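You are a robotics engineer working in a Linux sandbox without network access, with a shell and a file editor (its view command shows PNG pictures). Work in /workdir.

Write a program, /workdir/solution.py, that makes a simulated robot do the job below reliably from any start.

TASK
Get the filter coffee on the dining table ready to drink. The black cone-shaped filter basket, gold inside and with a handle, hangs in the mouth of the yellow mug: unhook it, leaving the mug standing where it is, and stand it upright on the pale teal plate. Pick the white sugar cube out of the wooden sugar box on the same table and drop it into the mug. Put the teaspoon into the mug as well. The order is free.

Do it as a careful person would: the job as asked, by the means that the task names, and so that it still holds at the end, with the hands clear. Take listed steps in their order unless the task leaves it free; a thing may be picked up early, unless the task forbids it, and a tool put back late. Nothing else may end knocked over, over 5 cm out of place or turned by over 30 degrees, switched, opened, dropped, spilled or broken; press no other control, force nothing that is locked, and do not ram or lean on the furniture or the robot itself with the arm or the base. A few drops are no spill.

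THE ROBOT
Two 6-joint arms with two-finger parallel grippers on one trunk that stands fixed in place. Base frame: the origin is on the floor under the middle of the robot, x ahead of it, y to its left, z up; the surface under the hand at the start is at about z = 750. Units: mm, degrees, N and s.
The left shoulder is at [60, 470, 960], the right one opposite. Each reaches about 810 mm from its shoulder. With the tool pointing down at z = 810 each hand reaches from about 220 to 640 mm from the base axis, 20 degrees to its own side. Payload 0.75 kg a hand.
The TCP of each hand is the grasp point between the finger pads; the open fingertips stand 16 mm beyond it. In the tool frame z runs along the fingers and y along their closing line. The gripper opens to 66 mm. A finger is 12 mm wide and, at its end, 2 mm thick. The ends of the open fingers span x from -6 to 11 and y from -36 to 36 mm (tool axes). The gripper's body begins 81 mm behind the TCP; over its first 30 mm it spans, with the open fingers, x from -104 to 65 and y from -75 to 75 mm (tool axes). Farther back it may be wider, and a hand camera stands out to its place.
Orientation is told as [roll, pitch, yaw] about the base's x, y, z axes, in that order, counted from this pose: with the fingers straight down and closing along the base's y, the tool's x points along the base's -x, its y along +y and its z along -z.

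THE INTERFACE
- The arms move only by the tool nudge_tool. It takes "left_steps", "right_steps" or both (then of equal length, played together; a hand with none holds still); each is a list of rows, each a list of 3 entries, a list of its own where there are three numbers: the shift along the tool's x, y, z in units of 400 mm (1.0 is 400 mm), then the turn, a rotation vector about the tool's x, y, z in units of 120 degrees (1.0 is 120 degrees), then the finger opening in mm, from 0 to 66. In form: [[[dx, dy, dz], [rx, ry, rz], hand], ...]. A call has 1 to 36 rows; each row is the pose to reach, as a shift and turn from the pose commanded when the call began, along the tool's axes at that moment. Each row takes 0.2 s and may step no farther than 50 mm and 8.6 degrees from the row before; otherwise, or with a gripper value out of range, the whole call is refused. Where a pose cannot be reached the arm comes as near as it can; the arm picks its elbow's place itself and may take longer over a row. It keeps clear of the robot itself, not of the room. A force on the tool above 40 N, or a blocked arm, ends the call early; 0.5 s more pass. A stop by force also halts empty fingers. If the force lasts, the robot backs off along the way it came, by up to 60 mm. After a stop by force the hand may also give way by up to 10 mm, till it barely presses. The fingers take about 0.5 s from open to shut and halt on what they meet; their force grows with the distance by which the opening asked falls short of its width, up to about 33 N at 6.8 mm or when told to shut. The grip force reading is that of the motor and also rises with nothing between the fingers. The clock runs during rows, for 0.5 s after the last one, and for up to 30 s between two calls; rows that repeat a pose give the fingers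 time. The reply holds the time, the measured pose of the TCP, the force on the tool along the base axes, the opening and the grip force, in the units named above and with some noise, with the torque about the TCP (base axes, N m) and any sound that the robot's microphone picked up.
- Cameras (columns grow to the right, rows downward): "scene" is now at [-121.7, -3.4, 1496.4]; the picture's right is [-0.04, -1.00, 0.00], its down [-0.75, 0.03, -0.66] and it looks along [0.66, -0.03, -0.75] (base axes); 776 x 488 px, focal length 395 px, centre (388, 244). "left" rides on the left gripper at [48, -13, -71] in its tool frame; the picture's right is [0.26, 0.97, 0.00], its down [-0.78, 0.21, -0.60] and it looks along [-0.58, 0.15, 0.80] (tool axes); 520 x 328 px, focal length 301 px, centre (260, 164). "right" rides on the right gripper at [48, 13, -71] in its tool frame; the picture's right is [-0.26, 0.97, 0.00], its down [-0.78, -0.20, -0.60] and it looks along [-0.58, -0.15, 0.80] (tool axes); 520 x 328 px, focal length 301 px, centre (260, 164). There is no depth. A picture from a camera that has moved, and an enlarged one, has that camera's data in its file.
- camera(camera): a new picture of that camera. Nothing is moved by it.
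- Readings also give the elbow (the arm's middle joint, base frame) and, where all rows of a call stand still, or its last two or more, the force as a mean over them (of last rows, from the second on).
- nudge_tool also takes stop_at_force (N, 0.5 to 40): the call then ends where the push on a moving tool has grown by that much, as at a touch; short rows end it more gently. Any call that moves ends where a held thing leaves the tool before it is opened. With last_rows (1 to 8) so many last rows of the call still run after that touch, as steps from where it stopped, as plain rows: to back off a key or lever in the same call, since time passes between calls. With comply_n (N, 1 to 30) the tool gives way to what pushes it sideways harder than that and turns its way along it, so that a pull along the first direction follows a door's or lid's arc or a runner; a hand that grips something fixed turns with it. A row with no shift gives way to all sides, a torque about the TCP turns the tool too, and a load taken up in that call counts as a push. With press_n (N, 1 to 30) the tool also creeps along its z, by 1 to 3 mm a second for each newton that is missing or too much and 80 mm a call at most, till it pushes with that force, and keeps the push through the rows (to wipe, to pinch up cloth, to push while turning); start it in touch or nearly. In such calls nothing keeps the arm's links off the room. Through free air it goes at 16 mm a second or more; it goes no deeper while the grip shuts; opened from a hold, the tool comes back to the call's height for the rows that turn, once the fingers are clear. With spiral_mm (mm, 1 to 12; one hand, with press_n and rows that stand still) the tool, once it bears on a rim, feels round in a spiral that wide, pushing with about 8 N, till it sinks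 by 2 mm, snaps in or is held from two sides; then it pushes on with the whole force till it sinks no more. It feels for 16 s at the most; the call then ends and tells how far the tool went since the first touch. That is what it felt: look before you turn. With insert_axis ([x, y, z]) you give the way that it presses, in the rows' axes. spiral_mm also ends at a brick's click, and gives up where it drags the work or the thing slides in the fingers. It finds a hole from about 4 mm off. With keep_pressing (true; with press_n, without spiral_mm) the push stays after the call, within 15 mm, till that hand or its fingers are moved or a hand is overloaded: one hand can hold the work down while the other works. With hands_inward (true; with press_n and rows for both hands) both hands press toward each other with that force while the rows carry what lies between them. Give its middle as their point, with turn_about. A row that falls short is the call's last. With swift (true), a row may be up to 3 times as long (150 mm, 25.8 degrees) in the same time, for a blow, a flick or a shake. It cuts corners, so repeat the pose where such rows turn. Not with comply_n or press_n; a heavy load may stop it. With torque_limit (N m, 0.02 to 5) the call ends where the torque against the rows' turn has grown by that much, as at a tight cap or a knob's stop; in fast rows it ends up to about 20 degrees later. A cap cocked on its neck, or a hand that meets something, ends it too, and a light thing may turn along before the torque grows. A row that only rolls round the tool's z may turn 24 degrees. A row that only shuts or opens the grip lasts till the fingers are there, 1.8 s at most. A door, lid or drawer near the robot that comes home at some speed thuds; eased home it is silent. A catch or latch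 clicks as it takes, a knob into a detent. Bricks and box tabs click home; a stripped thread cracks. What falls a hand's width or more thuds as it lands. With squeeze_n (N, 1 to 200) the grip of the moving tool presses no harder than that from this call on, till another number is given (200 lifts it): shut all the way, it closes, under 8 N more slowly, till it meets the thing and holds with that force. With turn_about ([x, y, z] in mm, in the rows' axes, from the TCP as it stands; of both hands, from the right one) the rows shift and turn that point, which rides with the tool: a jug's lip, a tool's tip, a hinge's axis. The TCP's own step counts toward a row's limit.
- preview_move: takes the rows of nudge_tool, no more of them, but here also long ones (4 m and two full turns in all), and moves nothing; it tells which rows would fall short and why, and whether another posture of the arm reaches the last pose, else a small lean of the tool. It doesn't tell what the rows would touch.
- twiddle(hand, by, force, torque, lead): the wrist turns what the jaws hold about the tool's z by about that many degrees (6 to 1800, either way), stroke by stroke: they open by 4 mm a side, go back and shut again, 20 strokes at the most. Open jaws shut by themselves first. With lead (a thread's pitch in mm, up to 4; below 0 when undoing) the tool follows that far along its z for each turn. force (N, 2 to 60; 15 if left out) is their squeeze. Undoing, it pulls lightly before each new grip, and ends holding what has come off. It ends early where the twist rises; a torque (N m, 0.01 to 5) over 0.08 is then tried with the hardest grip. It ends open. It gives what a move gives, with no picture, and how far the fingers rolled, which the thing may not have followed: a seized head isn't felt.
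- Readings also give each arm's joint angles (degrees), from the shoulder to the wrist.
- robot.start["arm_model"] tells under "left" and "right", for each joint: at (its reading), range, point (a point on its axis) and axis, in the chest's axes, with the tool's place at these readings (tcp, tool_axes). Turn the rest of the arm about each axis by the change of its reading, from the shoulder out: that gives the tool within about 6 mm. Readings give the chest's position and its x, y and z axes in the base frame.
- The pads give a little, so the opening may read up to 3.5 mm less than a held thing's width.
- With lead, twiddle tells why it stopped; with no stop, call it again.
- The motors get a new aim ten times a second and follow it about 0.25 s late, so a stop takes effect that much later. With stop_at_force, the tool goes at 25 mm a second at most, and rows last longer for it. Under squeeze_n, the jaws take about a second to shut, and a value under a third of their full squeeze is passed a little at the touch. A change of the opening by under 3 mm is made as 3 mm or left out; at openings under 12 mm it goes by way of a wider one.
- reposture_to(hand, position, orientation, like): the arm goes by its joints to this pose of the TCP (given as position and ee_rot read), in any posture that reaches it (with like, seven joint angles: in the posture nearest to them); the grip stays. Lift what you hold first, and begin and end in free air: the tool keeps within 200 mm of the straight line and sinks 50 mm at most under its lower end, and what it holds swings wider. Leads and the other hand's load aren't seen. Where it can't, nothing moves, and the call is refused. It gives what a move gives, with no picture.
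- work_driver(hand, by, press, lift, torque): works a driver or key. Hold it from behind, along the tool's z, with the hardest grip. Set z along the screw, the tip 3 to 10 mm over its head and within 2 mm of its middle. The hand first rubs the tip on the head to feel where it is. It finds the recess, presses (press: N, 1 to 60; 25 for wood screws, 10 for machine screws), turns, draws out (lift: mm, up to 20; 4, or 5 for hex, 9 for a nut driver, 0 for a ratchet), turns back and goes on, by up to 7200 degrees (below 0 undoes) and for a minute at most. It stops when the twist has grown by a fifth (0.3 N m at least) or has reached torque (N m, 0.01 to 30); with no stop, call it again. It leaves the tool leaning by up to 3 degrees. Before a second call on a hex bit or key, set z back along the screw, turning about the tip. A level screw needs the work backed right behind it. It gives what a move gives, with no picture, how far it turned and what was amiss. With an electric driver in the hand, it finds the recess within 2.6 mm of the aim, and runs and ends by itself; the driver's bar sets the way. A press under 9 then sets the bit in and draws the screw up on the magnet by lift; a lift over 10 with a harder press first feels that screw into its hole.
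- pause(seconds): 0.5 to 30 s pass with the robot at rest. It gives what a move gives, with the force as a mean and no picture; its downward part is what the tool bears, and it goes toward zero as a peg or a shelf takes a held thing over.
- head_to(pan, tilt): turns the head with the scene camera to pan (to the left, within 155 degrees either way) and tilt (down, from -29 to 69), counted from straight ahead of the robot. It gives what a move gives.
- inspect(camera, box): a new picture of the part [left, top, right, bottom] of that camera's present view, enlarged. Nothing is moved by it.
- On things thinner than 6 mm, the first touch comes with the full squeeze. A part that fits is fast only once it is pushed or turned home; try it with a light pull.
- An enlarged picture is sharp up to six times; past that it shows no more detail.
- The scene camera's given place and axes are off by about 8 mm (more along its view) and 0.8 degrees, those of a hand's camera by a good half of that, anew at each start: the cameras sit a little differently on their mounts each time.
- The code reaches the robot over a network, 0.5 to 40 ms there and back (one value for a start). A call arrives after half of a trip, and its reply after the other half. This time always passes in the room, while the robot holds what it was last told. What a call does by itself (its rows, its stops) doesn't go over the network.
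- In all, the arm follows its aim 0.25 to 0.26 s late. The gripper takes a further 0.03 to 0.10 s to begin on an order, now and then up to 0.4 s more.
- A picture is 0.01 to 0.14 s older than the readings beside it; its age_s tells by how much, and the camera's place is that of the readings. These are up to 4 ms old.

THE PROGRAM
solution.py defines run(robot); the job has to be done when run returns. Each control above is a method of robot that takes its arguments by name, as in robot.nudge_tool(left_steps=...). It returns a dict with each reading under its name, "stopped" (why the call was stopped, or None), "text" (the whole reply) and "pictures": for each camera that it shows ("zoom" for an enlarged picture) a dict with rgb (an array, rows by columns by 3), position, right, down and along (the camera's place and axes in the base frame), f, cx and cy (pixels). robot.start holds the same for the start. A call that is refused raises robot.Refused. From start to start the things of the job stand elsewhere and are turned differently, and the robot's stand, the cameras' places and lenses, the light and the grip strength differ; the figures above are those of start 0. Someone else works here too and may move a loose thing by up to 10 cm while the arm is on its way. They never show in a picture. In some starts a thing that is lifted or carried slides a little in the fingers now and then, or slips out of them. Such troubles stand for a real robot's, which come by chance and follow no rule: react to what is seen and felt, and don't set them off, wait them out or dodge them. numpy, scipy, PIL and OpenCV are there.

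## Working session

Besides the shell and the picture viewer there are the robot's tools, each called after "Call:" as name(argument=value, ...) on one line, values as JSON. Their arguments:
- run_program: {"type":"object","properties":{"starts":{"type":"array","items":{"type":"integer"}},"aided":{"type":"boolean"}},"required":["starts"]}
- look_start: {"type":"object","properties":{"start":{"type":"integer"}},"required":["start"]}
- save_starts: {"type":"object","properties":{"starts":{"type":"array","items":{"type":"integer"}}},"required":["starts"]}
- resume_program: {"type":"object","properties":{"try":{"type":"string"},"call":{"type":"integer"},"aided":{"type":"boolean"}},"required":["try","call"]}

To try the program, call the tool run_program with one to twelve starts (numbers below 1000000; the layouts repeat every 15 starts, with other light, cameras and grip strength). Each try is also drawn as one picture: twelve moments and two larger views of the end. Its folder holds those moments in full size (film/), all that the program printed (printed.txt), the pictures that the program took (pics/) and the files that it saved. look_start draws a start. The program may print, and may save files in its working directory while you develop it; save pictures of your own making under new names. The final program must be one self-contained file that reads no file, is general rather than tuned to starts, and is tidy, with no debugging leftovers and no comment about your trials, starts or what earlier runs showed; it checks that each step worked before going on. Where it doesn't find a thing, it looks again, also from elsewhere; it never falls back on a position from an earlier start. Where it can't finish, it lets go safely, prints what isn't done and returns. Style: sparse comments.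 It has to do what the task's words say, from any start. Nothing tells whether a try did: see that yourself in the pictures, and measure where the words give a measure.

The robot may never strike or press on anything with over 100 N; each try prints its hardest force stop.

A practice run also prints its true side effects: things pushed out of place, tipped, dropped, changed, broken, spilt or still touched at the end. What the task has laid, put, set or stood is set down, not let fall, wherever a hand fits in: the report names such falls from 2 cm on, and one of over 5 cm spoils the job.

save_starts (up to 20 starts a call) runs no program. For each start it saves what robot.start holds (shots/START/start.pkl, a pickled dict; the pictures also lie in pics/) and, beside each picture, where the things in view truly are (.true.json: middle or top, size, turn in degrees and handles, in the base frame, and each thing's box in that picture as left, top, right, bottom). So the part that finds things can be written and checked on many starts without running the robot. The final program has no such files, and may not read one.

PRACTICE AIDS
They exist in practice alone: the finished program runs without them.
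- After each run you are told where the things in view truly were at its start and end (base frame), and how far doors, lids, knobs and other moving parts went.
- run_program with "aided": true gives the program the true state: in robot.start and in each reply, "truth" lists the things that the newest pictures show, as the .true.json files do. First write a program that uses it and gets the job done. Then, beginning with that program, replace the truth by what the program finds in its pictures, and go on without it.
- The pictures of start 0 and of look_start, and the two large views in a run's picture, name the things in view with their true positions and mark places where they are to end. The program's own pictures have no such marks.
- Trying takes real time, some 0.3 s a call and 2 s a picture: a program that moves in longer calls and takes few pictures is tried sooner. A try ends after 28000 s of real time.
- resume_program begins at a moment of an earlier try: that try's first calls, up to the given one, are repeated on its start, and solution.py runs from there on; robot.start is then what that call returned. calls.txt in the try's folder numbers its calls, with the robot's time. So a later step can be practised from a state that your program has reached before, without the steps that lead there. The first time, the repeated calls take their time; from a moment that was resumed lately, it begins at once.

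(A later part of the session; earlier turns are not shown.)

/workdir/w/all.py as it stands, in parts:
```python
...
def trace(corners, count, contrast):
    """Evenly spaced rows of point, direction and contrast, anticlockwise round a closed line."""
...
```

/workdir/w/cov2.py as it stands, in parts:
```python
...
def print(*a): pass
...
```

```bash
cd /workdir; cat > w/near.py <<'E'
import re,glob,sys,numpy as np
for f in sorted(glob.glob('runs/'+sys.argv[1]+'/trace.txt')):
    T=open(f).read(); L=T.split('\n')
    F=[(float(m[2].split(',')[2]),m[1]) for m in re.finditer(r'#(\d+) t\S+ [lr] \d+ \[.*?\] \[.*?\] F \[(.*?)\]',T)]
    gaps=re.findall(r'gap (\S+) grip take move_(\w)',T)
    sur=[(m[1],m[2],m[3]) for m in re.finditer(r'SEE (\d+) \w+ (\w+) ok .*? sur (\d+)',T) if int(m[3])>25]
    no=[m[1]+m[2][:2] for m in re.finditer(r'SEE (\d+) \w+ (\w+) NO',T)]
    print(f[5:-10],'Fz',max(F),'plans',T.count('basket plan'),T.count('cube plan left'),T.count('spoon plan left'),'gaps',' '.join(b+a for a,b in gaps),'mouth',re.findall(r'mouth \[np.int64\(\d+\), np.int64\((\d+)',T),'sur',[(a,b) for a,b,c in sur],'no',' '.join(no))
E
python w/near.py '02[89]*'; grep -B3 -A3 '!!' runs/028_start146/trace.txt | cut -c1-170
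```

```text
028_start136 Fz (17.0, '84') plans 1 1 1 gaps b2.0 c14.8 s10.6 mouth ['2440'] sur [] no 68cu
028_start137 Fz (15.6, '39') plans 1 1 1 gaps b2.1 c15.0 s10.6 mouth ['906'] sur [] no 68cu
028_start138 Fz (19.8, '41') plans 1 1 1 gaps b2.2 c15.1 s10.7 mouth ['586'] sur [] no 69cu
028_start139 Fz (16.4, '96') plans 1 2 1 gaps b2.3 c15.2 s10.8 mouth ['2230'] sur [('57', 'cube')] no 52cu 76cu
028_start140 Fz (19.4, '84') plans 1 1 1 gaps b2.0 c14.9 s10.9 mouth ['1948'] sur [] no 67cu
028_start141 Fz (16.9, '96') plans 1 2 1 gaps b3.1 c15.1 s10.7 mouth ['740'] sur [('61', 'cube')] no 56cu 79cu
028_start142 Fz (16.3, '81') plans 1 1 1 gaps b2.2 c14.9 s10.6 mouth ['845'] sur [] no 66cu
028_start143 Fz (16.0, '39') plans 1 1 1 gaps b2.1 c15.0 s10.5 mouth ['848'] sur [] no 66cu
028_start144 Fz (14.9, '93') plans 1 2 1 gaps b2.2 c14.9 s10.6 mouth ['976'] sur [('59', 'cube')] no 54cu 76cu
028_start145 Fz (12.7, '86') plans 1 1 1 gaps b4.5 c14.8 s10.6 mouth ['826'] sur [] no 68cu
028_start146 Fz (12.4, '109') plans 1 1 2 gaps b2.0 c14.8 s10.6 s10.6 mouth ['0', '747'] sur [] no 65cu 115mu
028_start147 Fz (18.2, '95') plans 1 2 1 gaps b5.2 c15.1 s10.6 mouth ['685'] sur [('58', 'cube')] no 53cu 76cu
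029_start148 Fz (18.9, '82') plans 1 1 1 gaps b2.2 c15.1 s10.6 mouth ['2011'] sur [] no 65cu
029_start149 Fz (17.0, '41') plans 1 2 1 gaps b4.3 c15.2 s10.6 mouth ['639'] sur [('60', 'cube')] no 55cu 77cu
029_start150 Fz (16.5, '38') plans 1 2 1 gaps b2.3 c14.9 s10.6 mouth ['863'] sur [('52', 'cube'), ('57', 'cube')] no 77cu
029_start151 Fz (20.1, '39') plans 1 1 1 gaps b2.0 c14.8 s10.9 mouth ['2231'] sur [] no 68cu
029_start152 Fz (16.0, '82') plans 1 1 2 gaps b5.2 c14.8 s10.7 s10.7 mouth ['0', '937'] sur [] no 65cu
029_start153 Fz (16.4, '40') plans 1 2 1 gaps b2.1 c15.1 s10.4 mouth ['919'] sur [('64', 'cube')] no 56cu 61cu 84cu
029_start154 Fz (16.6, '88') plans 1 1 1 gaps b2.1 c15.1 s10.7 mouth ['2254'] sur [] no 70cu
029_start155 Fz (17.3, '39') plans 1 2 1 gaps b2.0 c14.7 s10.7 mouth ['2120'] sur [('60', 'cube')] no 55cu 80cu
029_start156 Fz (17.6, '85') plans 1 1 1 gaps b3.0 c15.2 s11.0 mouth ['735'] sur [] no 69cu
029_start157 Fz (18.1, '39') plans 1 1 1 gaps b2.1 c14.8 s10.7 mouth ['2342'] sur [] no 66cu
029_start158 Fz (19.9, '37') plans 1 1 2 gaps b2.0 c15.0 s10.5 mouth ['908'] sur [('72', 'spoon'), ('76', 'spoon')] no 64cu
029_start159 Fz (14.9, '84') plans 1 1 1 gaps b2.3 c15.0 s10.9 mouth ['780'] sur [] no 67cu
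  #85 t103.1 r 1 [ 496.3 -170.4  757.4] [-0.9, 32.5, -93.0] F [-7.4, -4.5, 9.7] gap 30.5 touch_down move_spoon place_spoon
  #86 t104.2 r 2 [ 495.2 -169.6  757.5] [-1.2, 32.5, -93.0] F [-4.5, -1.9, 7.7] gap 10.6 grip take move_spoon
  #87 t107.2 r 9 [ 493.3 -171.1  822.6] [-1.7, 32.1, -92.9] F [-8.2, -2.2, -0.7] gap 0.0 follow glide shift
  #87 !! stopped in row 9 (right hand): the held thing left the tool; the commanded pose is now the measured one []
  #88 t108.3 r 2 [ 493.2 -170.2  823. ] [-1.5, 32.4, -92.6] F [-0.1, -0.3, 0.6] gap 36.0 grip let_go move_spoon
  #89 t110.0 r 6 [ 491.5 -171.8  870.8] [-1.5, 32.2, -92.9] F [-0.3, 0.1, -8.4] gap 36.0 follow glide shift
  #90 t114.3 r 19 [ 328.7 -396.1 1082.1] [3.1, 0.6, 0.3] F [13.8, 4.8, 7.1] gap 36.0 follow travel park
```

Call:
run_program(starts=[1160,1161,1162,1163,1164,1165,1166,1167,1168,1169,1170,1171])

```text
start 1160: the program ran to its end; ended at 158 s after 119 calls; force stops 0; side effects: none; picture: runs/030_start1160/film.png
truly, at the start (base frame, mm): filter basket middle [524.0, -30.0, 882.0], turned 0.0 degrees; teal plate middle [365.0, 266.0, 758.0], turned -75.0 degrees; sugar cube middle [590.0, 140.0, 762.0], turned 0.0 degrees; yellow mug middle [525.0, -30.0, 796.0], turned 0.0 degrees; teaspoon middle [440.0, -180.0, 753.0], turned 90.0 degrees; wooden sugar box middle [605.0, 140.0, 777.0], turned 0.0 degrees
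truly, at the end (base frame, mm): filter basket middle [372.0, 277.0, 796.0], turned 60.0 degrees; teal plate middle [365.0, 266.0, 758.0], turned -75.0 degrees; yellow mug middle [525.0, -30.0, 796.0], turned 0.0 degrees; teaspoon middle [517.0, -29.0, 809.0], turned -170.0 degrees
Done.
cpu 24

start 1161: the program ran to its end; ended at 137 s after 102 calls; force stops 0; side effects: none; picture: runs/030_start1161/film.png
truly, at the start (base frame, mm): filter basket middle [474.0, -80.0, 882.0], turned 0.0 degrees; teal plate middle [313.0, 134.0, 758.0], turned -30.0 degrees; sugar cube middle [540.0, 90.0, 762.0], turned 0.0 degrees; yellow mug middle [475.0, -80.0, 796.0], turned 0.0 degrees; teaspoon middle [390.0, -230.0, 753.0], turned 90.0 degrees; wooden sugar box middle [555.0, 90.0, 777.0], turned 0.0 degrees
truly, at the end (base frame, mm): filter basket middle [320.0, 152.0, 796.0], turned 64.0 degrees; teal plate middle [313.0, 134.0, 758.0], turned -30.0 degrees; yellow mug middle [475.0, -80.0, 796.0], turned 0.0 degrees; teaspoon middle [459.0, -73.0, 808.0], turned -73.0 degrees
Done.
cpu 18

start 1162: the program ran to its end; ended at 146 s after 114 calls; force stops 0; side effects: none; picture: runs/030_start1162/film.png
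truly, at the start (base frame, mm): filter basket middle [474.0, -30.0, 882.0], turned 0.0 degrees; teal plate middle [307.0, 278.0, 758.0], turned 75.0 degrees; sugar cube middle [540.0, 140.0, 762.0], turned 0.0 degrees; yellow mug middle [475.0, -30.0, 796.0], turned 0.0 degrees; teaspoon middle [390.0, -180.0, 753.0], turned 90.0 degrees; wooden sugar box middle [555.0, 140.0, 777.0], turned 0.0 degrees
truly, at the end (base frame, mm): filter basket middle [318.0, 300.0, 796.0], turned 72.0 degrees; teal plate middle [307.0, 278.0, 758.0], turned 75.0 degrees; yellow mug middle [475.0, -30.0, 796.0], turned 0.0 degrees; teaspoon middle [468.0, -30.0, 809.0], turned -168.0 degrees
Done.
cpu 19

start 1163: the program ran to its end; ended at 142 s after 107 calls; force stops 0; side effects: none; picture: runs/030_start1163/film.png
truly, at the start (base frame, mm): filter basket middle [524.0, -30.0, 882.0], turned 0.0 degrees; teal plate middle [371.0, 238.0, 758.0], turned 137.0 degrees; sugar cube middle [590.0, 140.0, 762.0], turned 0.0 degrees; yellow mug middle [525.0, -30.0, 796.0], turned 0.0 degrees; teaspoon middle [440.0, -180.0, 753.0], turned 90.0 degrees; wooden sugar box middle [605.0, 140.0, 777.0], turned 0.0 degrees
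truly, at the end (base frame, mm): filter basket middle [382.0, 245.0, 796.0], turned 50.0 degrees; teal plate middle [371.0, 238.0, 758.0], turned 136.0 degrees; sugar cube middle [528.0, -31.0, 762.0], turned -47.0 degrees; yellow mug middle [525.0, -30.0, 796.0], turned 0.0 degrees; teaspoon middle [516.0, -27.0, 808.0], turned -177.0 degrees
Done.
cpu 20

start 1164: the program ran to its end; ended at 150 s after 112 calls; force stops 0; side effects: none; picture: runs/030_start1164/film.png
truly, at the start (base frame, mm): filter basket middle [524.0, -30.0, 882.0], turned 0.0 degrees; teal plate middle [383.0, 165.0, 758.0], turned -77.0 degrees; sugar cube middle [590.0, 140.0, 762.0], turned 0.0 degrees; yellow mug middle [525.0, -30.0, 796.0], turned 0.0 degrees; teaspoon middle [440.0, -180.0, 753.0], turned 90.0 degrees; wooden sugar box middle [605.0, 140.0, 777.0], turned 0.0 degrees
truly, at the end (base frame, mm): filter basket middle [393.0, 177.0, 796.0], turned 52.0 degrees; teal plate middle [383.0, 165.0, 758.0], turned -77.0 degrees; yellow mug middle [525.0, -30.0, 796.0], turned 0.0 degrees; teaspoon middle [504.0, -24.0, 808.0], turned -13.0 degrees
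Done.
cpu 18

start 1165: the program ran to its end; ended at 134 s after 99 calls; force stops 0; side effects: none; picture: runs/030_start1165/film.png
truly, at the start (base frame, mm): filter basket middle [574.0, -30.0, 882.0], turned 0.0 degrees; teal plate middle [418.0, 157.0, 758.0], turned -87.0 degrees; sugar cube middle [640.0, 140.0, 762.0], turned 0.0 degrees; yellow mug middle [575.0, -30.0, 796.0], turned 0.0 degrees; teaspoon middle [490.0, -180.0, 753.0], turned 90.0 degrees; wooden sugar box middle [655.0, 140.0, 777.0], turned 0.0 degrees
truly, at the end (base frame, mm): filter basket middle [432.0, 166.0, 796.0], turned 41.0 degrees; teal plate middle [418.0, 157.0, 758.0], turned -87.0 degrees; sugar cube middle [579.0, -14.0, 764.0], turned -52.0 degrees; yellow mug middle [575.0, -30.0, 796.0], turned 0.0 degrees; teaspoon middle [561.0, -37.0, 808.0], turned 99.0 degrees
Done.
cpu 19

start 1166: the program ran to its end; ended at 145 s after 108 calls; force stops 0; side effects: none; picture: runs/030_start1166/film.png
truly, at the start (base frame, mm): filter basket middle [574.0, 20.0, 882.0], turned 0.0 degrees; teal plate middle [426.0, 305.0, 758.0], turned -89.0 degrees; sugar cube middle [640.0, 190.0, 762.0], turned 0.0 degrees; yellow mug middle [575.0, 20.0, 796.0], turned 0.0 degrees; teaspoon middle [490.0, -130.0, 753.0], turned 90.0 degrees
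truly, at the end (base frame, mm): filter basket middle [431.0, 320.0, 796.0], turned 60.0 degrees; teal plate middle [426.0, 305.0, 758.0], turned -89.0 degrees; sugar cube middle [573.0, 23.0, 764.0], turned 2.0 degrees; yellow mug middle [575.0, 20.0, 796.0], turned 0.0 degrees; teaspoon middle [538.0, 21.0, 816.0], turned 8.0 degrees
Done.
cpu 18

start 1167: the program ran to its end; ended at 147 s after 106 calls; force stops 0; side effects: none; picture: runs/030_start1167/film.png
truly, at the start (base frame, mm): filter basket middle [524.0, -30.0, 882.0], turned 0.0 degrees; teal plate middle [348.0, 175.0, 758.0], turned 68.0 degrees; sugar cube middle [590.0, 140.0, 762.0], turned 0.0 degrees; yellow mug middle [525.0, -30.0, 796.0], turned 0.0 degrees; teaspoon middle [440.0, -180.0, 753.0], turned 90.0 degrees; wooden sugar box middle [605.0, 140.0, 777.0], turned 0.0 degrees
truly, at the end (base frame, mm): filter basket middle [357.0, 155.0, 796.0], turned -46.0 degrees; teal plate middle [348.0, 175.0, 758.0], turned 68.0 degrees; sugar cube middle [532.0, -28.0, 764.0], turned -11.0 degrees; yellow mug middle [525.0, -30.0, 796.0], turned 0.0 degrees; teaspoon middle [490.0, -19.0, 816.0], turned -22.0 degrees
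Done.
cpu 18

start 1168: the program ran to its end; ended at 134 s after 102 calls; force stops 0; side effects: none; picture: runs/030_start1168/film.png
truly, at the start (base frame, mm): filter basket middle [474.0, -30.0, 882.0], turned 0.0 degrees; teal plate middle [318.0, 245.0, 758.0], turned 82.0 degrees; sugar cube middle [540.0, 140.0, 762.0], turned 0.0 degrees; yellow mug middle [475.0, -30.0, 796.0], turned 0.0 degrees; teaspoon middle [390.0, -180.0, 753.0], turned 90.0 degrees; wooden sugar box middle [555.0, 140.0, 777.0], turned 0.0 degrees
truly, at the end (base frame, mm): filter basket middle [330.0, 260.0, 796.0], turned 58.0 degrees; teal plate middle [318.0, 245.0, 758.0], turned 82.0 degrees; yellow mug middle [475.0, -30.0, 796.0], turned 0.0 degrees; teaspoon middle [460.0, -23.0, 809.0], turned -96.0 degrees
Done.
cpu 18

start 1169: the program ran to its end; ended at 136 s after 104 calls; force stops 0; side effects: none; picture: runs/030_start1169/film.png
truly, at the start (base frame, mm): filter basket middle [524.0, 20.0, 882.0], turned 0.0 degrees; teal plate middle [341.0, 232.0, 758.0], turned -94.0 degrees; sugar cube middle [590.0, 190.0, 762.0], turned 0.0 degrees; yellow mug middle [525.0, 20.0, 796.0], turned 0.0 degrees; teaspoon middle [440.0, -130.0, 753.0], turned 90.0 degrees; wooden sugar box middle [605.0, 190.0, 777.0], turned 0.0 degrees
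truly, at the end (base frame, mm): filter basket middle [354.0, 233.0, 796.0], turned 22.0 degrees; teal plate middle [341.0, 232.0, 758.0], turned -94.0 degrees; sugar cube middle [513.0, 30.0, 762.0], turned -3.0 degrees; yellow mug middle [525.0, 20.0, 796.0], turned 0.0 degrees; teaspoon middle [511.0, 12.0, 808.0], turned 96.0 degrees
Done.
cpu 19

start 1170: the program ran to its end; ended at 136 s after 102 calls; force stops 0; side effects: none; picture: runs/030_start1170/film.png
truly, at the start (base frame, mm): filter basket middle [474.0, -30.0, 882.0], turned 0.0 degrees; teal plate middle [328.0, 269.0, 758.0], turned -30.0 degrees; sugar cube middle [540.0, 140.0, 762.0], turned 0.0 degrees; yellow mug middle [475.0, -30.0, 796.0], turned 0.0 degrees; teaspoon middle [390.0, -180.0, 753.0], turned 90.0 degrees; wooden sugar box middle [555.0, 140.0, 777.0], turned 0.0 degrees
truly, at the end (base frame, mm): filter basket middle [336.0, 287.0, 796.0], turned 69.0 degrees; teal plate middle [328.0, 269.0, 758.0], turned -30.0 degrees; sugar cube middle [465.0, -9.0, 762.0], turned 54.0 degrees; yellow mug middle [475.0, -30.0, 796.0], turned 0.0 degrees; teaspoon middle [459.0, -23.0, 809.0], turned -79.0 degrees
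Done.
cpu 18

start 1171: the program ran to its end; ended at 149 s after 115 calls; force stops 0; side effects: none; picture: runs/030_start1171/film.png
truly, at the start (base frame, mm): filter basket middle [524.0, -30.0, 882.0], turned 0.0 degrees; teal plate middle [399.0, 262.0, 758.0], turned 176.0 degrees; sugar cube middle [590.0, 140.0, 762.0], turned 0.0 degrees; yellow mug middle [525.0, -30.0, 796.0], turned 0.0 degrees; teaspoon middle [440.0, -180.0, 753.0], turned 90.0 degrees; wooden sugar box middle [605.0, 140.0, 777.0], turned 0.0 degrees
truly, at the end (base frame, mm): filter basket middle [403.0, 273.0, 796.0], turned 60.0 degrees; teal plate middle [399.0, 262.0, 758.0], turned 176.0 degrees; yellow mug middle [525.0, -30.0, 796.0], turned 0.0 degrees; teaspoon middle [517.0, -29.0, 809.0], turned -169.0 degrees
Done.
cpu 19
```

Call:
run_program(starts=[52172,52173,52174,52175,52176,52177,52178,52179,52180,52181,52182,52183])

```text
start 52172: the program ran to its end; ended at 133 s after 101 calls; force stops 0; side effects: none; picture: runs/031_start52172/film.png
truly, at the start (base frame, mm): filter basket middle [524.0, -30.0, 882.0], turned 0.0 degrees; teal plate middle [350.0, 278.0, 758.0], turned -105.0 degrees; sugar cube middle [590.0, 140.0, 762.0], turned 0.0 degrees; yellow mug middle [525.0, -30.0, 796.0], turned 0.0 degrees; teaspoon middle [440.0, -180.0, 753.0], turned 90.0 degrees
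truly, at the end (base frame, mm): filter basket middle [368.0, 265.0, 796.0], turned -22.0 degrees; teal plate middle [350.0, 278.0, 758.0], turned -105.0 degrees; sugar cube middle [524.0, -19.0, 764.0], turned -40.0 degrees; yellow mug middle [525.0, -30.0, 796.0], turned 0.0 degrees; teaspoon middle [510.0, -23.0, 808.0], turned -102.0 degrees
Done.
cpu 17

start 52173: the program ran to its end; ended at 139 s after 104 calls; force stops 0; side effects: none; picture: runs/031_start52173/film.png
truly, at the start (base frame, mm): filter basket middle [524.0, 20.0, 882.0], turned 0.0 degrees; teal plate middle [340.0, 212.0, 758.0], turned 174.0 degrees; sugar cube middle [590.0, 190.0, 762.0], turned 0.0 degrees; yellow mug middle [525.0, 20.0, 796.0], turned 0.0 degrees; teaspoon middle [440.0, -130.0, 753.0], turned 90.0 degrees
truly, at the end (base frame, mm): filter basket middle [352.0, 205.0, 796.0], turned -32.0 degrees; teal plate middle [340.0, 212.0, 758.0], turned 174.0 degrees; sugar cube middle [529.0, 16.0, 762.0], turned -53.0 degrees; yellow mug middle [525.0, 20.0, 796.0], turned 0.0 degrees; teaspoon middle [508.0, 13.0, 809.0], turned 93.0 degrees
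Done.
cpu 16

start 52174: the program ran to its end; ended at 194 s after 142 calls; force stops 0; side effects: sachet box tipped; sachet box was pushed out of place; picture: runs/031_start52174/film.png
truly, at the start (base frame, mm): filter basket middle [524.0, -30.0, 882.0], turned 0.0 degrees; teal plate middle [383.0, 158.0, 758.0], turned -88.0 degrees; sugar cube middle [590.0, 140.0, 762.0], turned 0.0 degrees; yellow mug middle [525.0, -30.0, 796.0], turned 0.0 degrees; teaspoon middle [440.0, -180.0, 753.0], turned 90.0 degrees; wooden sugar box middle [605.0, 140.0, 777.0], turned 0.0 degrees
truly, at the end (base frame, mm): filter basket middle [393.0, 164.0, 796.0], turned 39.0 degrees; teal plate middle [383.0, 158.0, 758.0], turned -89.0 degrees; sugar cube middle [370.0, -5.0, 770.0], turned -114.0 degrees; yellow mug middle [526.0, -30.0, 796.0], turned 0.0 degrees; teaspoon middle [439.0, -208.0, 753.0], turned 91.0 degrees
  #93 !! None ["left hand out of reach, approached as far as the arm can: row 1 (row 1: the arm can't take that pose from this posture; short by 0.0 mm and 3.0 degrees)"]
  #128 !! stopped in row 9 (right hand): the held thing left the tool; the commanded pose is now the measured one []
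Done.
cpu 23

start 52175: the program ran to its end; ended at 147 s after 114 calls; force stops 0; side effects: none; picture: runs/031_start52175/film.png
truly, at the start (base frame, mm): filter basket middle [524.0, -30.0, 882.0], turned 0.0 degrees; teal plate middle [365.0, 266.0, 758.0], turned -75.0 degrees; sugar cube middle [590.0, 140.0, 762.0], turned 0.0 degrees; yellow mug middle [525.0, -30.0, 796.0], turned 0.0 degrees; teaspoon middle [440.0, -180.0, 753.0], turned 90.0 degrees; wooden sugar box middle [605.0, 140.0, 777.0], turned 0.0 degrees
truly, at the end (base frame, mm): filter basket middle [371.0, 274.0, 796.0], turned 59.0 degrees; teal plate middle [365.0, 266.0, 758.0], turned -75.0 degrees; yellow mug middle [525.0, -30.0, 796.0], turned 0.0 degrees; teaspoon middle [517.0, -26.0, 809.0], turned -178.0 degrees
Done.
cpu 18

start 52176: the program ran to its end; ended at 167 s after 131 calls; force stops 0; side effects: none; picture: runs/031_start52176/film.png
truly, at the start (base frame, mm): filter basket middle [474.0, -80.0, 882.0], turned 0.0 degrees; teal plate middle [313.0, 134.0, 758.0], turned -30.0 degrees; sugar cube middle [540.0, 90.0, 762.0], turned 0.0 degrees; yellow mug middle [475.0, -80.0, 796.0], turned 0.0 degrees; teaspoon middle [390.0, -230.0, 753.0], turned 90.0 degrees; wooden sugar box middle [555.0, 90.0, 777.0], turned 0.0 degrees
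truly, at the end (base frame, mm): filter basket middle [315.0, 160.0, 796.0], turned 72.0 degrees; teal plate middle [313.0, 134.0, 758.0], turned -30.0 degrees; sugar cube middle [482.0, -74.0, 762.0], turned 105.0 degrees; yellow mug middle [475.0, -80.0, 796.0], turned 0.0 degrees; teaspoon middle [459.0, -73.0, 809.0], turned -80.0 degrees
  #89 !! stopped in row 7 (right hand): the held thing left the tool; the commanded pose is now the measured one []
Done.
cpu 23

start 52177: the program ran to its end; ended at 147 s after 115 calls; force stops 0; side effects: none; picture: runs/031_start52177/film.png
truly, at the start (base frame, mm): filter basket middle [474.0, -30.0, 882.0], turned 0.0 degrees; teal plate middle [307.0, 278.0, 758.0], turned 75.0 degrees; sugar cube middle [540.0, 140.0, 762.0], turned 0.0 degrees; yellow mug middle [475.0, -30.0, 796.0], turned 0.0 degrees; teaspoon middle [390.0, -180.0, 753.0], turned 90.0 degrees; wooden sugar box middle [555.0, 140.0, 777.0], turned 0.0 degrees
truly, at the end (base frame, mm): filter basket middle [316.0, 295.0, 796.0], turned 70.0 degrees; teal plate middle [307.0, 278.0, 758.0], turned 75.0 degrees; yellow mug middle [475.0, -30.0, 796.0], turned 0.0 degrees; teaspoon middle [467.0, -30.0, 809.0], turned 174.0 degrees
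Done.
cpu 19

start 52178: the program ran to its end; ended at 210 s after 168 calls; force stops 0; side effects: none; picture: runs/031_start52178/film.png
truly, at the start (base frame, mm): filter basket middle [524.0, -30.0, 882.0], turned 0.0 degrees; teal plate middle [371.0, 238.0, 758.0], turned 137.0 degrees; sugar cube middle [590.0, 140.0, 762.0], turned 0.0 degrees; yellow mug middle [525.0, -30.0, 796.0], turned 0.0 degrees; teaspoon middle [440.0, -180.0, 753.0], turned 90.0 degrees; wooden sugar box middle [605.0, 140.0, 777.0], turned 0.0 degrees
truly, at the end (base frame, mm): filter basket middle [381.0, 249.0, 796.0], turned 51.0 degrees; teal plate middle [371.0, 238.0, 758.0], turned 137.0 degrees; sugar cube middle [530.0, -23.0, 764.0], turned -31.0 degrees; yellow mug middle [525.0, -30.0, 796.0], turned 0.0 degrees; teaspoon middle [517.0, -28.0, 809.0], turned -171.0 degrees
  #92 !! stopped in row 3 (right hand): the held thing left the tool; the commanded pose is now the measured one []
  #122 !! stopped in row 5 (right hand): the held thing left the tool; the commanded pose is now the measured one []
Done.
cpu 28

start 52179: the program ran to its end; ended at 327 s after 166 calls; force stops 0; side effects: sugar cube does not stay where it was left; picture: runs/031_start52179/film.png
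truly, at the start (base frame, mm): filter basket middle [524.0, -30.0, 882.0], turned 0.0 degrees; teal plate middle [383.0, 165.0, 758.0], turned -77.0 degrees; sugar cube middle [590.0, 140.0, 762.0], turned 0.0 degrees; yellow mug middle [525.0, -30.0, 796.0], turned 0.0 degrees; teaspoon middle [440.0, -180.0, 753.0], turned 90.0 degrees
truly, at the end (base frame, mm): filter basket middle [392.0, 182.0, 796.0], turned 54.0 degrees; teal plate middle [383.0, 165.0, 758.0], turned -77.0 degrees; yellow mug middle [525.0, -30.0, 796.0], turned 0.0 degrees; teaspoon middle [501.0, -30.0, 808.0], turned -35.0 degrees
  #84 !! None ["left hand out of reach, approached as far as the arm can: row 33 (row 33: the arm would meet the robot's body; short by 15.0 mm and 3.0 degrees)"]
Done.
cpu 49

start 52180: the program ran to its end; ended at 171 s after 131 calls; force stops 0; side effects: none; picture: runs/031_start52180/film.png
truly, at the start (base frame, mm): filter basket middle [574.0, -30.0, 882.0], turned 0.0 degrees; teal plate middle [418.0, 157.0, 758.0], turned -87.0 degrees; sugar cube middle [640.0, 140.0, 762.0], turned 0.0 degrees; yellow mug middle [575.0, -30.0, 796.0], turned 0.0 degrees; teaspoon middle [490.0, -180.0, 753.0], turned 90.0 degrees; wooden sugar box middle [655.0, 140.0, 777.0], turned 0.0 degrees
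truly, at the end (base frame, mm): filter basket middle [433.0, 143.0, 796.0], turned -50.0 degrees; teal plate middle [418.0, 157.0, 758.0], turned -87.0 degrees; sugar cube middle [579.0, -42.0, 764.0], turned 3.0 degrees; yellow mug middle [575.0, -30.0, 796.0], turned 0.0 degrees; teaspoon middle [564.0, -38.0, 808.0], turned 86.0 degrees
  #91 !! stopped in row 9 (right hand): the held thing left the tool; the commanded pose is now the measured one []
Done.
cpu 21

start 52181: the program ran to its end; ended at 148 s after 113 calls; force stops 0; side effects: none; picture: runs/031_start52181/film.png
truly, at the start (base frame, mm): filter basket middle [574.0, 20.0, 882.0], turned 0.0 degrees; teal plate middle [426.0, 305.0, 758.0], turned -89.0 degrees; sugar cube middle [640.0, 190.0, 762.0], turned 0.0 degrees; yellow mug middle [575.0, 20.0, 796.0], turned 0.0 degrees; teaspoon middle [490.0, -130.0, 753.0], turned 90.0 degrees
truly, at the end (base frame, mm): filter basket middle [434.0, 319.0, 796.0], turned 61.0 degrees; teal plate middle [426.0, 305.0, 758.0], turned -89.0 degrees; sugar cube middle [575.0, 28.0, 762.0], turned -9.0 degrees; yellow mug middle [575.0, 20.0, 796.0], turned 0.0 degrees; teaspoon middle [557.0, 27.0, 809.0], turned -60.0 degrees
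Done.
cpu 19

start 52182: the program ran to its end; ended at 138 s after 105 calls; force stops 0; side effects: none; picture: runs/031_start52182/film.png
truly, at the start (base frame, mm): filter basket middle [524.0, -30.0, 882.0], turned 0.0 degrees; teal plate middle [348.0, 175.0, 758.0], turned 68.0 degrees; sugar cube middle [590.0, 140.0, 762.0], turned 0.0 degrees; yellow mug middle [525.0, -30.0, 796.0], turned 0.0 degrees; teaspoon middle [440.0, -180.0, 753.0], turned 90.0 degrees; wooden sugar box middle [605.0, 140.0, 777.0], turned 0.0 degrees
truly, at the end (base frame, mm): filter basket middle [362.0, 156.0, 796.0], turned -42.0 degrees; teal plate middle [348.0, 175.0, 758.0], turned 68.0 degrees; sugar cube middle [529.0, -31.0, 764.0], turned -11.0 degrees; yellow mug middle [525.0, -30.0, 796.0], turned 0.0 degrees; teaspoon middle [517.0, -27.0, 808.0], turned -174.0 degrees
Done.
cpu 16

start 52183: the program ran to its end; ended at 130 s after 99 calls; force stops 0; side effects: none; picture: runs/031_start52183/film.png
truly, at the start (base frame, mm): filter basket middle [474.0, -30.0, 882.0], turned 0.0 degrees; teal plate middle [318.0, 245.0, 758.0], turned 82.0 degrees; sugar cube middle [540.0, 140.0, 762.0], turned 0.0 degrees; yellow mug middle [475.0, -30.0, 796.0], turned 0.0 degrees; teaspoon middle [390.0, -180.0, 753.0], turned 90.0 degrees; wooden sugar box middle [555.0, 140.0, 777.0], turned 0.0 degrees
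truly, at the end (base frame, mm): filter basket middle [330.0, 262.0, 796.0], turned 59.0 degrees; teal plate middle [318.0, 245.0, 758.0], turned 82.0 degrees; yellow mug middle [475.0, -30.0, 796.0], turned 0.0 degrees; teaspoon middle [467.0, -34.0, 809.0], turned -177.0 degrees
Done.
cpu 17
```

```bash
cd /workdir; sed -n '/cube plan/,$p' runs/031_start52174/trace.txt | cut -c1-175 | head -92
```

```text
cube plan left 0.10507595652527377 [ 2.5 18.6 -1.9 32.5 -0.1 -0.8  4.3]
cube plan right 154234.81422463953 [297.5   0.1   1.5  26.1   4.   -5.    8. ]
  #49 t62.1 l 16 [540.3 137.  844.6] [-2.7, -19.5, 4.3] F [-16.4, 13.6, 0.9] gap 32.4 follow travel close_in
  #50 inspect left None
     SEE 50 left cube ok sc 0.58 seen 1.00 bo 0.94 sur 1 [590.4 141.1 756.   -0.    0.    1.5] [-0.8 -0.7  0.5 -1.1  1.2  1.7]
  #51 t63.5 l 4 [570.6 135.2 814.1] [-3.0, -19.9, 4.4] F [-20.8, 14.3, 2.1] gap 32.4 follow glide steer
  #52 inspect left None
     SEE 52 left cube NO sc 0.22 seen 0.50 bo 0.94 sur 0 [628.2 164.  756.   -0.    0.    0.3] [-0.8 -0.7  0.5 -1.1  1.2  1.7]
  #53 t65.5 l 7 [554.8 138.2 876.7] [-3.0, -20.5, 4.6] F [20.9, -15.7, -2.1] gap 32.4 follow glide shift
  #54 t69.3 l 16 [ 333.4  401.  1077.7] [-0.2, -1.5, 1.6] F [12.4, -3.5, 5.6] gap 32.4 follow travel park
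  #55 inspect scene None
     SEE 55 scene mug ok sc 0.49 seen 1.00 bo 0.75 sur 1 [513.4 -28.8 750.1  -0.   -0.2  -7.9] [-0.2  2.8 -8.3 -0.5  0.6  0.1]
  #56 inspect scene None
     SEE 56 scene box ok sc 0.54 seen 0.96 bo 0.99 sur -1 [604.7 140.8 750.   -0.    0.4   0.2] [-0.3  2.7 -8.7 -0.5  0.6  0.1]
  #57 inspect scene None
     SEE 57 scene cube ok sc 0.45 seen 1.00 bo 0.82 sur 4107 [649.7 177.4 756.   -0.    0.    0.8] [-0.4  2.8 -8.7 -0.5  0.6  0.1]
cube plan left 1.7970650768736978 [277.1  -0.4  23.5  22.9   1.8  -0.8   6.8]
cube plan right 185538.43652637626 [284.3  -0.    1.5  24.8   3.5  -4.8   8. ]
  #58 t75.1 l 17 [608.6 185.4 852.8] [24.4, -0.8, -81.9] F [-19.3, 12.5, 1.4] gap 22.6 follow travel close_in
  #59 t76.6 l 5 [626.2 169.7 815. ] [25.0, -0.1, -82.3] F [-23.5, 16.2, 2.3] gap 22.6 follow glide steer
  #60 t78.0 l 4 [641.8 166.5 784.5] [25.2, -0.6, -82.1] F [-28.4, 17.7, 4.3] gap 22.6 follow glide steer
  #61 t78.9 l 2 [640.6 169.6 781.5] [24.8, -0.1, -82.3] F [29.3, -20.0, -5.9] gap 22.6 follow glide steer
  #62 t79.8 l 2 [640.1 171.1 784.4] [24.9, -0.5, -81.9] F [30.3, -20.2, -5.7] gap 22.6 follow glide steer
  #63 t80.9 l 3 [648.8 170.6 764.8] [25.2, -0.2, -82.2] F [-27.5, 17.3, 5.8] gap 22.6 follow glide steer
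  #64 t82.0 l 2 [648.5 171.7 762.8] [24.8, -0.1, -82.3] F [-23.0, 13.9, 3.3] gap 0.0 grip take move_cube
  #65 t83.1 l 2 [650.6 171.5 765.4] [25.2, -0.2, -82.3] F [-17.7, 10.4, 5.1] gap 34.7 grip take move_cube
  #66 t85.0 l 7 [625.3 170.1 818.1] [25.0, -0.1, -82.3] F [25.1, -15.5, -4.2] gap 35.1 follow glide shift
  #67 t86.6 l 5 [622.7 171.3 861.2] [24.5, 0.5, -82.1] F [-3.1, 3.0, -8.2] gap 35.1 follow glide shift
  #68 t90.5 l 17 [ 331.9  401.1 1079.3] [0.0, -1.6, 1.3] F [12.7, -4.6, 6.4] gap 35.1 follow travel park
  #69 inspect scene None
     SEE 69 scene mug ok sc 0.47 seen 1.00 bo 0.78 sur -0 [513.4 -28.8 750.1  -0.   -0.2 -12.3] [-0.   2.8 -8.3 -0.5  0.6  0.1]
  #70 inspect scene None
     SEE 70 scene box ok sc 0.54 seen 0.92 bo 0.98 sur 67 [598.4 144.9 750.   -0.    0.2   0.5] [-0.7  2.7 -9.3 -0.5  0.5  0.1]
  #71 inspect scene None
     SEE 71 scene cube ok sc 0.37 seen 1.00 bo 0.76 sur 681 [669.7 187.  756.   -0.   -0.    1.1] [-0.8  2.7 -9.3 -0.5  0.5  0.1]
cube plan left 1.5630529118812375 [-0.6 35.  -1.5 34.   0.5  5.   4.8]
cube plan right 195465.79636230454 [282.2  -0.3   1.1  25.1   3.7  -4.4   8. ]
  #72 t96.5 l 17 [596.9 190.2 831.3] [-3.5, -35.9, 1.7] F [-12.6, 8.4, 4.9] gap 35.1 follow travel close_in
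  #73 t98.0 l 5 [636.9 184.5 806.2] [-3.4, -35.9, 1.3] F [-19.7, 11.9, 2.5] gap 35.1 follow glide steer
  #74 inspect left None
     SEE 74 left cube ok sc 0.37 seen 1.00 bo 0.95 sur 1 [669.6 187.  756.   -0.   -0.    0.2] [-1.  -1.   0.2 -1.1  1.3  1.7]
  #75 t99.4 l 4 [657.1 186.6 780.4] [-2.6, -36.2, 0.1] F [-20.2, 11.1, 4.6] gap 35.1 follow glide steer
  #76 inspect left None
     SEE 76 left cube ok sc 0.23 seen 1.00 bo 0.84 sur 1 [669.1 186.7 756.   -0.   -0.   -0. ] [-0.8 -1.3  0.4 -1.3  1.3  1.7]
  #77 t100.7 l 3 [668.9 186.5 764.5] [-2.9, -36.4, 0.0] F [-21.8, 12.4, 4.7] gap 35.1 follow glide steer
  #78 t101.6 l 2 [669.4 186.3 764.1] [-2.9, -36.5, 0.1] F [-13.0, 7.9, 5.3] gap 35.1 follow glide steer
  #79 t102.5 l 2 [668.7 185.8 761.9] [-3.0, -36.6, -0.3] F [8.0, -5.4, 2.5] gap 35.1 follow glide steer
  #80 t103.4 l 2 [667.  187.  761.7] [-2.8, -35.8, 0.2] F [-19.5, 11.1, 3.7] gap 35.1 follow glide steer
  #81 t109.1 l 2 [667.8 187.3 761.9] [-2.6, -36.0, 0.1] F [-5.6, 4.4, 2.5] gap 21.4 grip take move_cube
  #82 t111.4 l 9 [625.9 190.6 812.1] [-1.9, -35.5, -0.8] F [19.5, -11.9, -9.3] gap 21.4 follow glide shift
  #83 t112.9 l 5 [623.9 191.5 853.5] [-1.6, -35.1, -0.7] F [-0.9, 2.1, -10.3] gap 21.4 follow glide shift
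mug plan left 0.008155511956367746 [513.6 -28.9 845.1] [-48.4  30.3 -47.9   1.5  36.   -2.1]
  #84 t116.5 l 15 [512.2 -30.9 890.2] [0.6, -35.8, -47.3] F [-12.8, 15.6, -0.9] gap 21.4 follow travel into_mug
  #85 inspect scene None
     SEE 85 scene mug NO sc -0.01 seen 1.00 bo 0.22 sur 0 [513.3 -29.1 750.1  -0.   -0.3 -13.3] [-0.8  2.7 -9.2 -0.5  0.5  0.1]
  #86 t122.1 l 25 [ 332.9  400.6 1077.9] [0.4, -1.5, 1.4] F [12.3, -3.6, 4.6] gap 21.4 follow travel park
  #87 inspect scene None
     SEE 87 scene mug ok sc 0.45 seen 1.00 bo 0.79 sur -2 [513.5 -28.8 750.1  -0.   -0.3 -13.4] [-0.5  2.7 -8.9 -0.5  0.6  0.1]
  #88 t127.7 l 25 [511.  -31.  890.5] [0.5, -35.7, -47.1] F [-17.1, 20.3, -1.1] gap 21.4 follow travel into_mug
  #89 t129.4 l 6 [512.8 -35.  854.1] [0.3, -36.9, -47.5] F [4.8, -4.4, 6.5] gap 21.4 follow glide steer
  #90 t130.3 l 2 [513.2 -35.8 853.1] [-0.2, -37.6, -46.9] F [-0.7, 0.0, 7.1] gap 21.1 follow glide steer
  #91 t131.2 l 2 [512.  -34.  853.1] [-0.2, -36.7, -46.9] F [-12.8, 13.6, 5.5] gap 21.1 follow glide steer
  #92 t132.2 l 2 [512.2 -34.3 853.1] [0.2, -36.8, -47.1] F [5.8, -6.5, 13.5] gap 21.1 follow glide steer
  #93 t133.9 l 2 [512.5 -34.6 853.5] [-0.2, -36.9, -46.8] F [-2.4, 2.7, 0.0] gap 30.0 grip let_go move_cube
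  #93 !! None ["left hand out of reach, approached as far as the arm can: row 1 (row 1: the arm can't take that pose from this posture; short by 0.0 mm and 3.0 degrees)"]
  #94 t134.8 l 2 [512.6 -34.7 853.7] [-0.2, -36.9, -46.8] F [-2.0, 2.5, 0.7] gap 30.0 grip let_go move_cube
  #95 t136.8 l 7 [481.8  -1.4 882.3] [0.1, -37.5, -47.1] F [14.5, -17.2, -4.7] gap 30.0 follow glide shift
  #96 t140.9 l 18 [ 326.9  408.9 1052.1] [-0.2, -2.4, 1.2] F [12.5, -4.3, 5.5] gap 30.0 follow travel park
  #98 inspect scene None
     SEE 98 scene cube NO sc 0.07 seen 0.36 bo 0.37 sur 0 [549.8 -68.1 750.1  -0.   -0.  -23.8] [-0.5  2.7 -8.9 -0.5  0.6  0.1]
  #99 inspect scene None
  #100 inspect scene None
     SEE 100 scene spoon ok sc 0.52 seen 1.00 bo 0.92 sur 0 [ 441.8 -178.1  750.     0.     0.    90.1] [-0.6  2.8 -8.8 -0.5  0.6  0.1]
  #101 inspect scene None
     SEE 101 scene mug NO sc 0.03 seen 1.00 bo 0.27 sur 0 [514.1 -27.1 750.1  -0.   -0.  -13.6] [-0.6  2.8 -8.8 -0.5  0.6  0.1]
  #102 inspect scene None
  #103 inspect scene None
     SEE 103 scene mug NO sc 0.03 seen 1.00 bo 0.26 sur 0 [514.  -27.3 750.   -0.   -0.  -13.5] [-0.6  2.8 -8.8 -0.5  0.6  0.1]
  #104 inspect scene None
     SEE 104 scene mug NO sc 0.02 seen 1.00 bo 0.25 sur 0 [514.1 -27.5 750.    0.   -0.  -14.9] [-0.6  2.8 -8.8 -0.5  0.6  0.1]
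  #105 inspect scene None
     SEE 105 scene mug NO sc 0.02 seen 1.00 bo 0.24 sur 0 [514.  -27.4 750.    0.   -0.  -13.5] [-0.6  2.8 -8.8 -0.5  0.6  0.1]
overlook right 0.15748222525152902 [508.  -45.4 934.3] [ 42.4  39.4 -42.7   3.6  65.2 145.5]
  #106 t151.6 r 20 [505.8 -44.7 940.2] [9.4, 19.9, -102.2] F [-17.0, -16.2, -3.6] gap 65.9 follow travel overlook
  #107 camera right None
  #108 inspect right None
     SEE 108 right mug ok sc 0.28 seen 1.00 bo 0.56 sur 0 [512.  -31.1 750.1   0.    0.   -7.8] [ 1.  -0.5 -4.4 -1.1  1.2 -2.4]
  #109 t156.3 r 20 [ 329.5 -397.3 1084.4] [2.2, -0.9, -2.9] F [12.0, 5.1, 6.6] gap 65.9 follow travel park
  #110 inspect scene None
spoon plan left 705307.5029843837 [62.  0.  0.] [ -59.9    1.1   -0.     1.2   89.8 -151.2]
spoon plan right 0.031407792971215986 [104. 180.  30.] [ 20.5  46.2 -96.8  49.6  37.4  74.6]
  #111 t160.8 r 19 [ 442.4 -241.2  847.9] [0.1, 31.4, -93.2] F [2.5, -0.4, 6.4] gap 30.0 follow travel close_in
```

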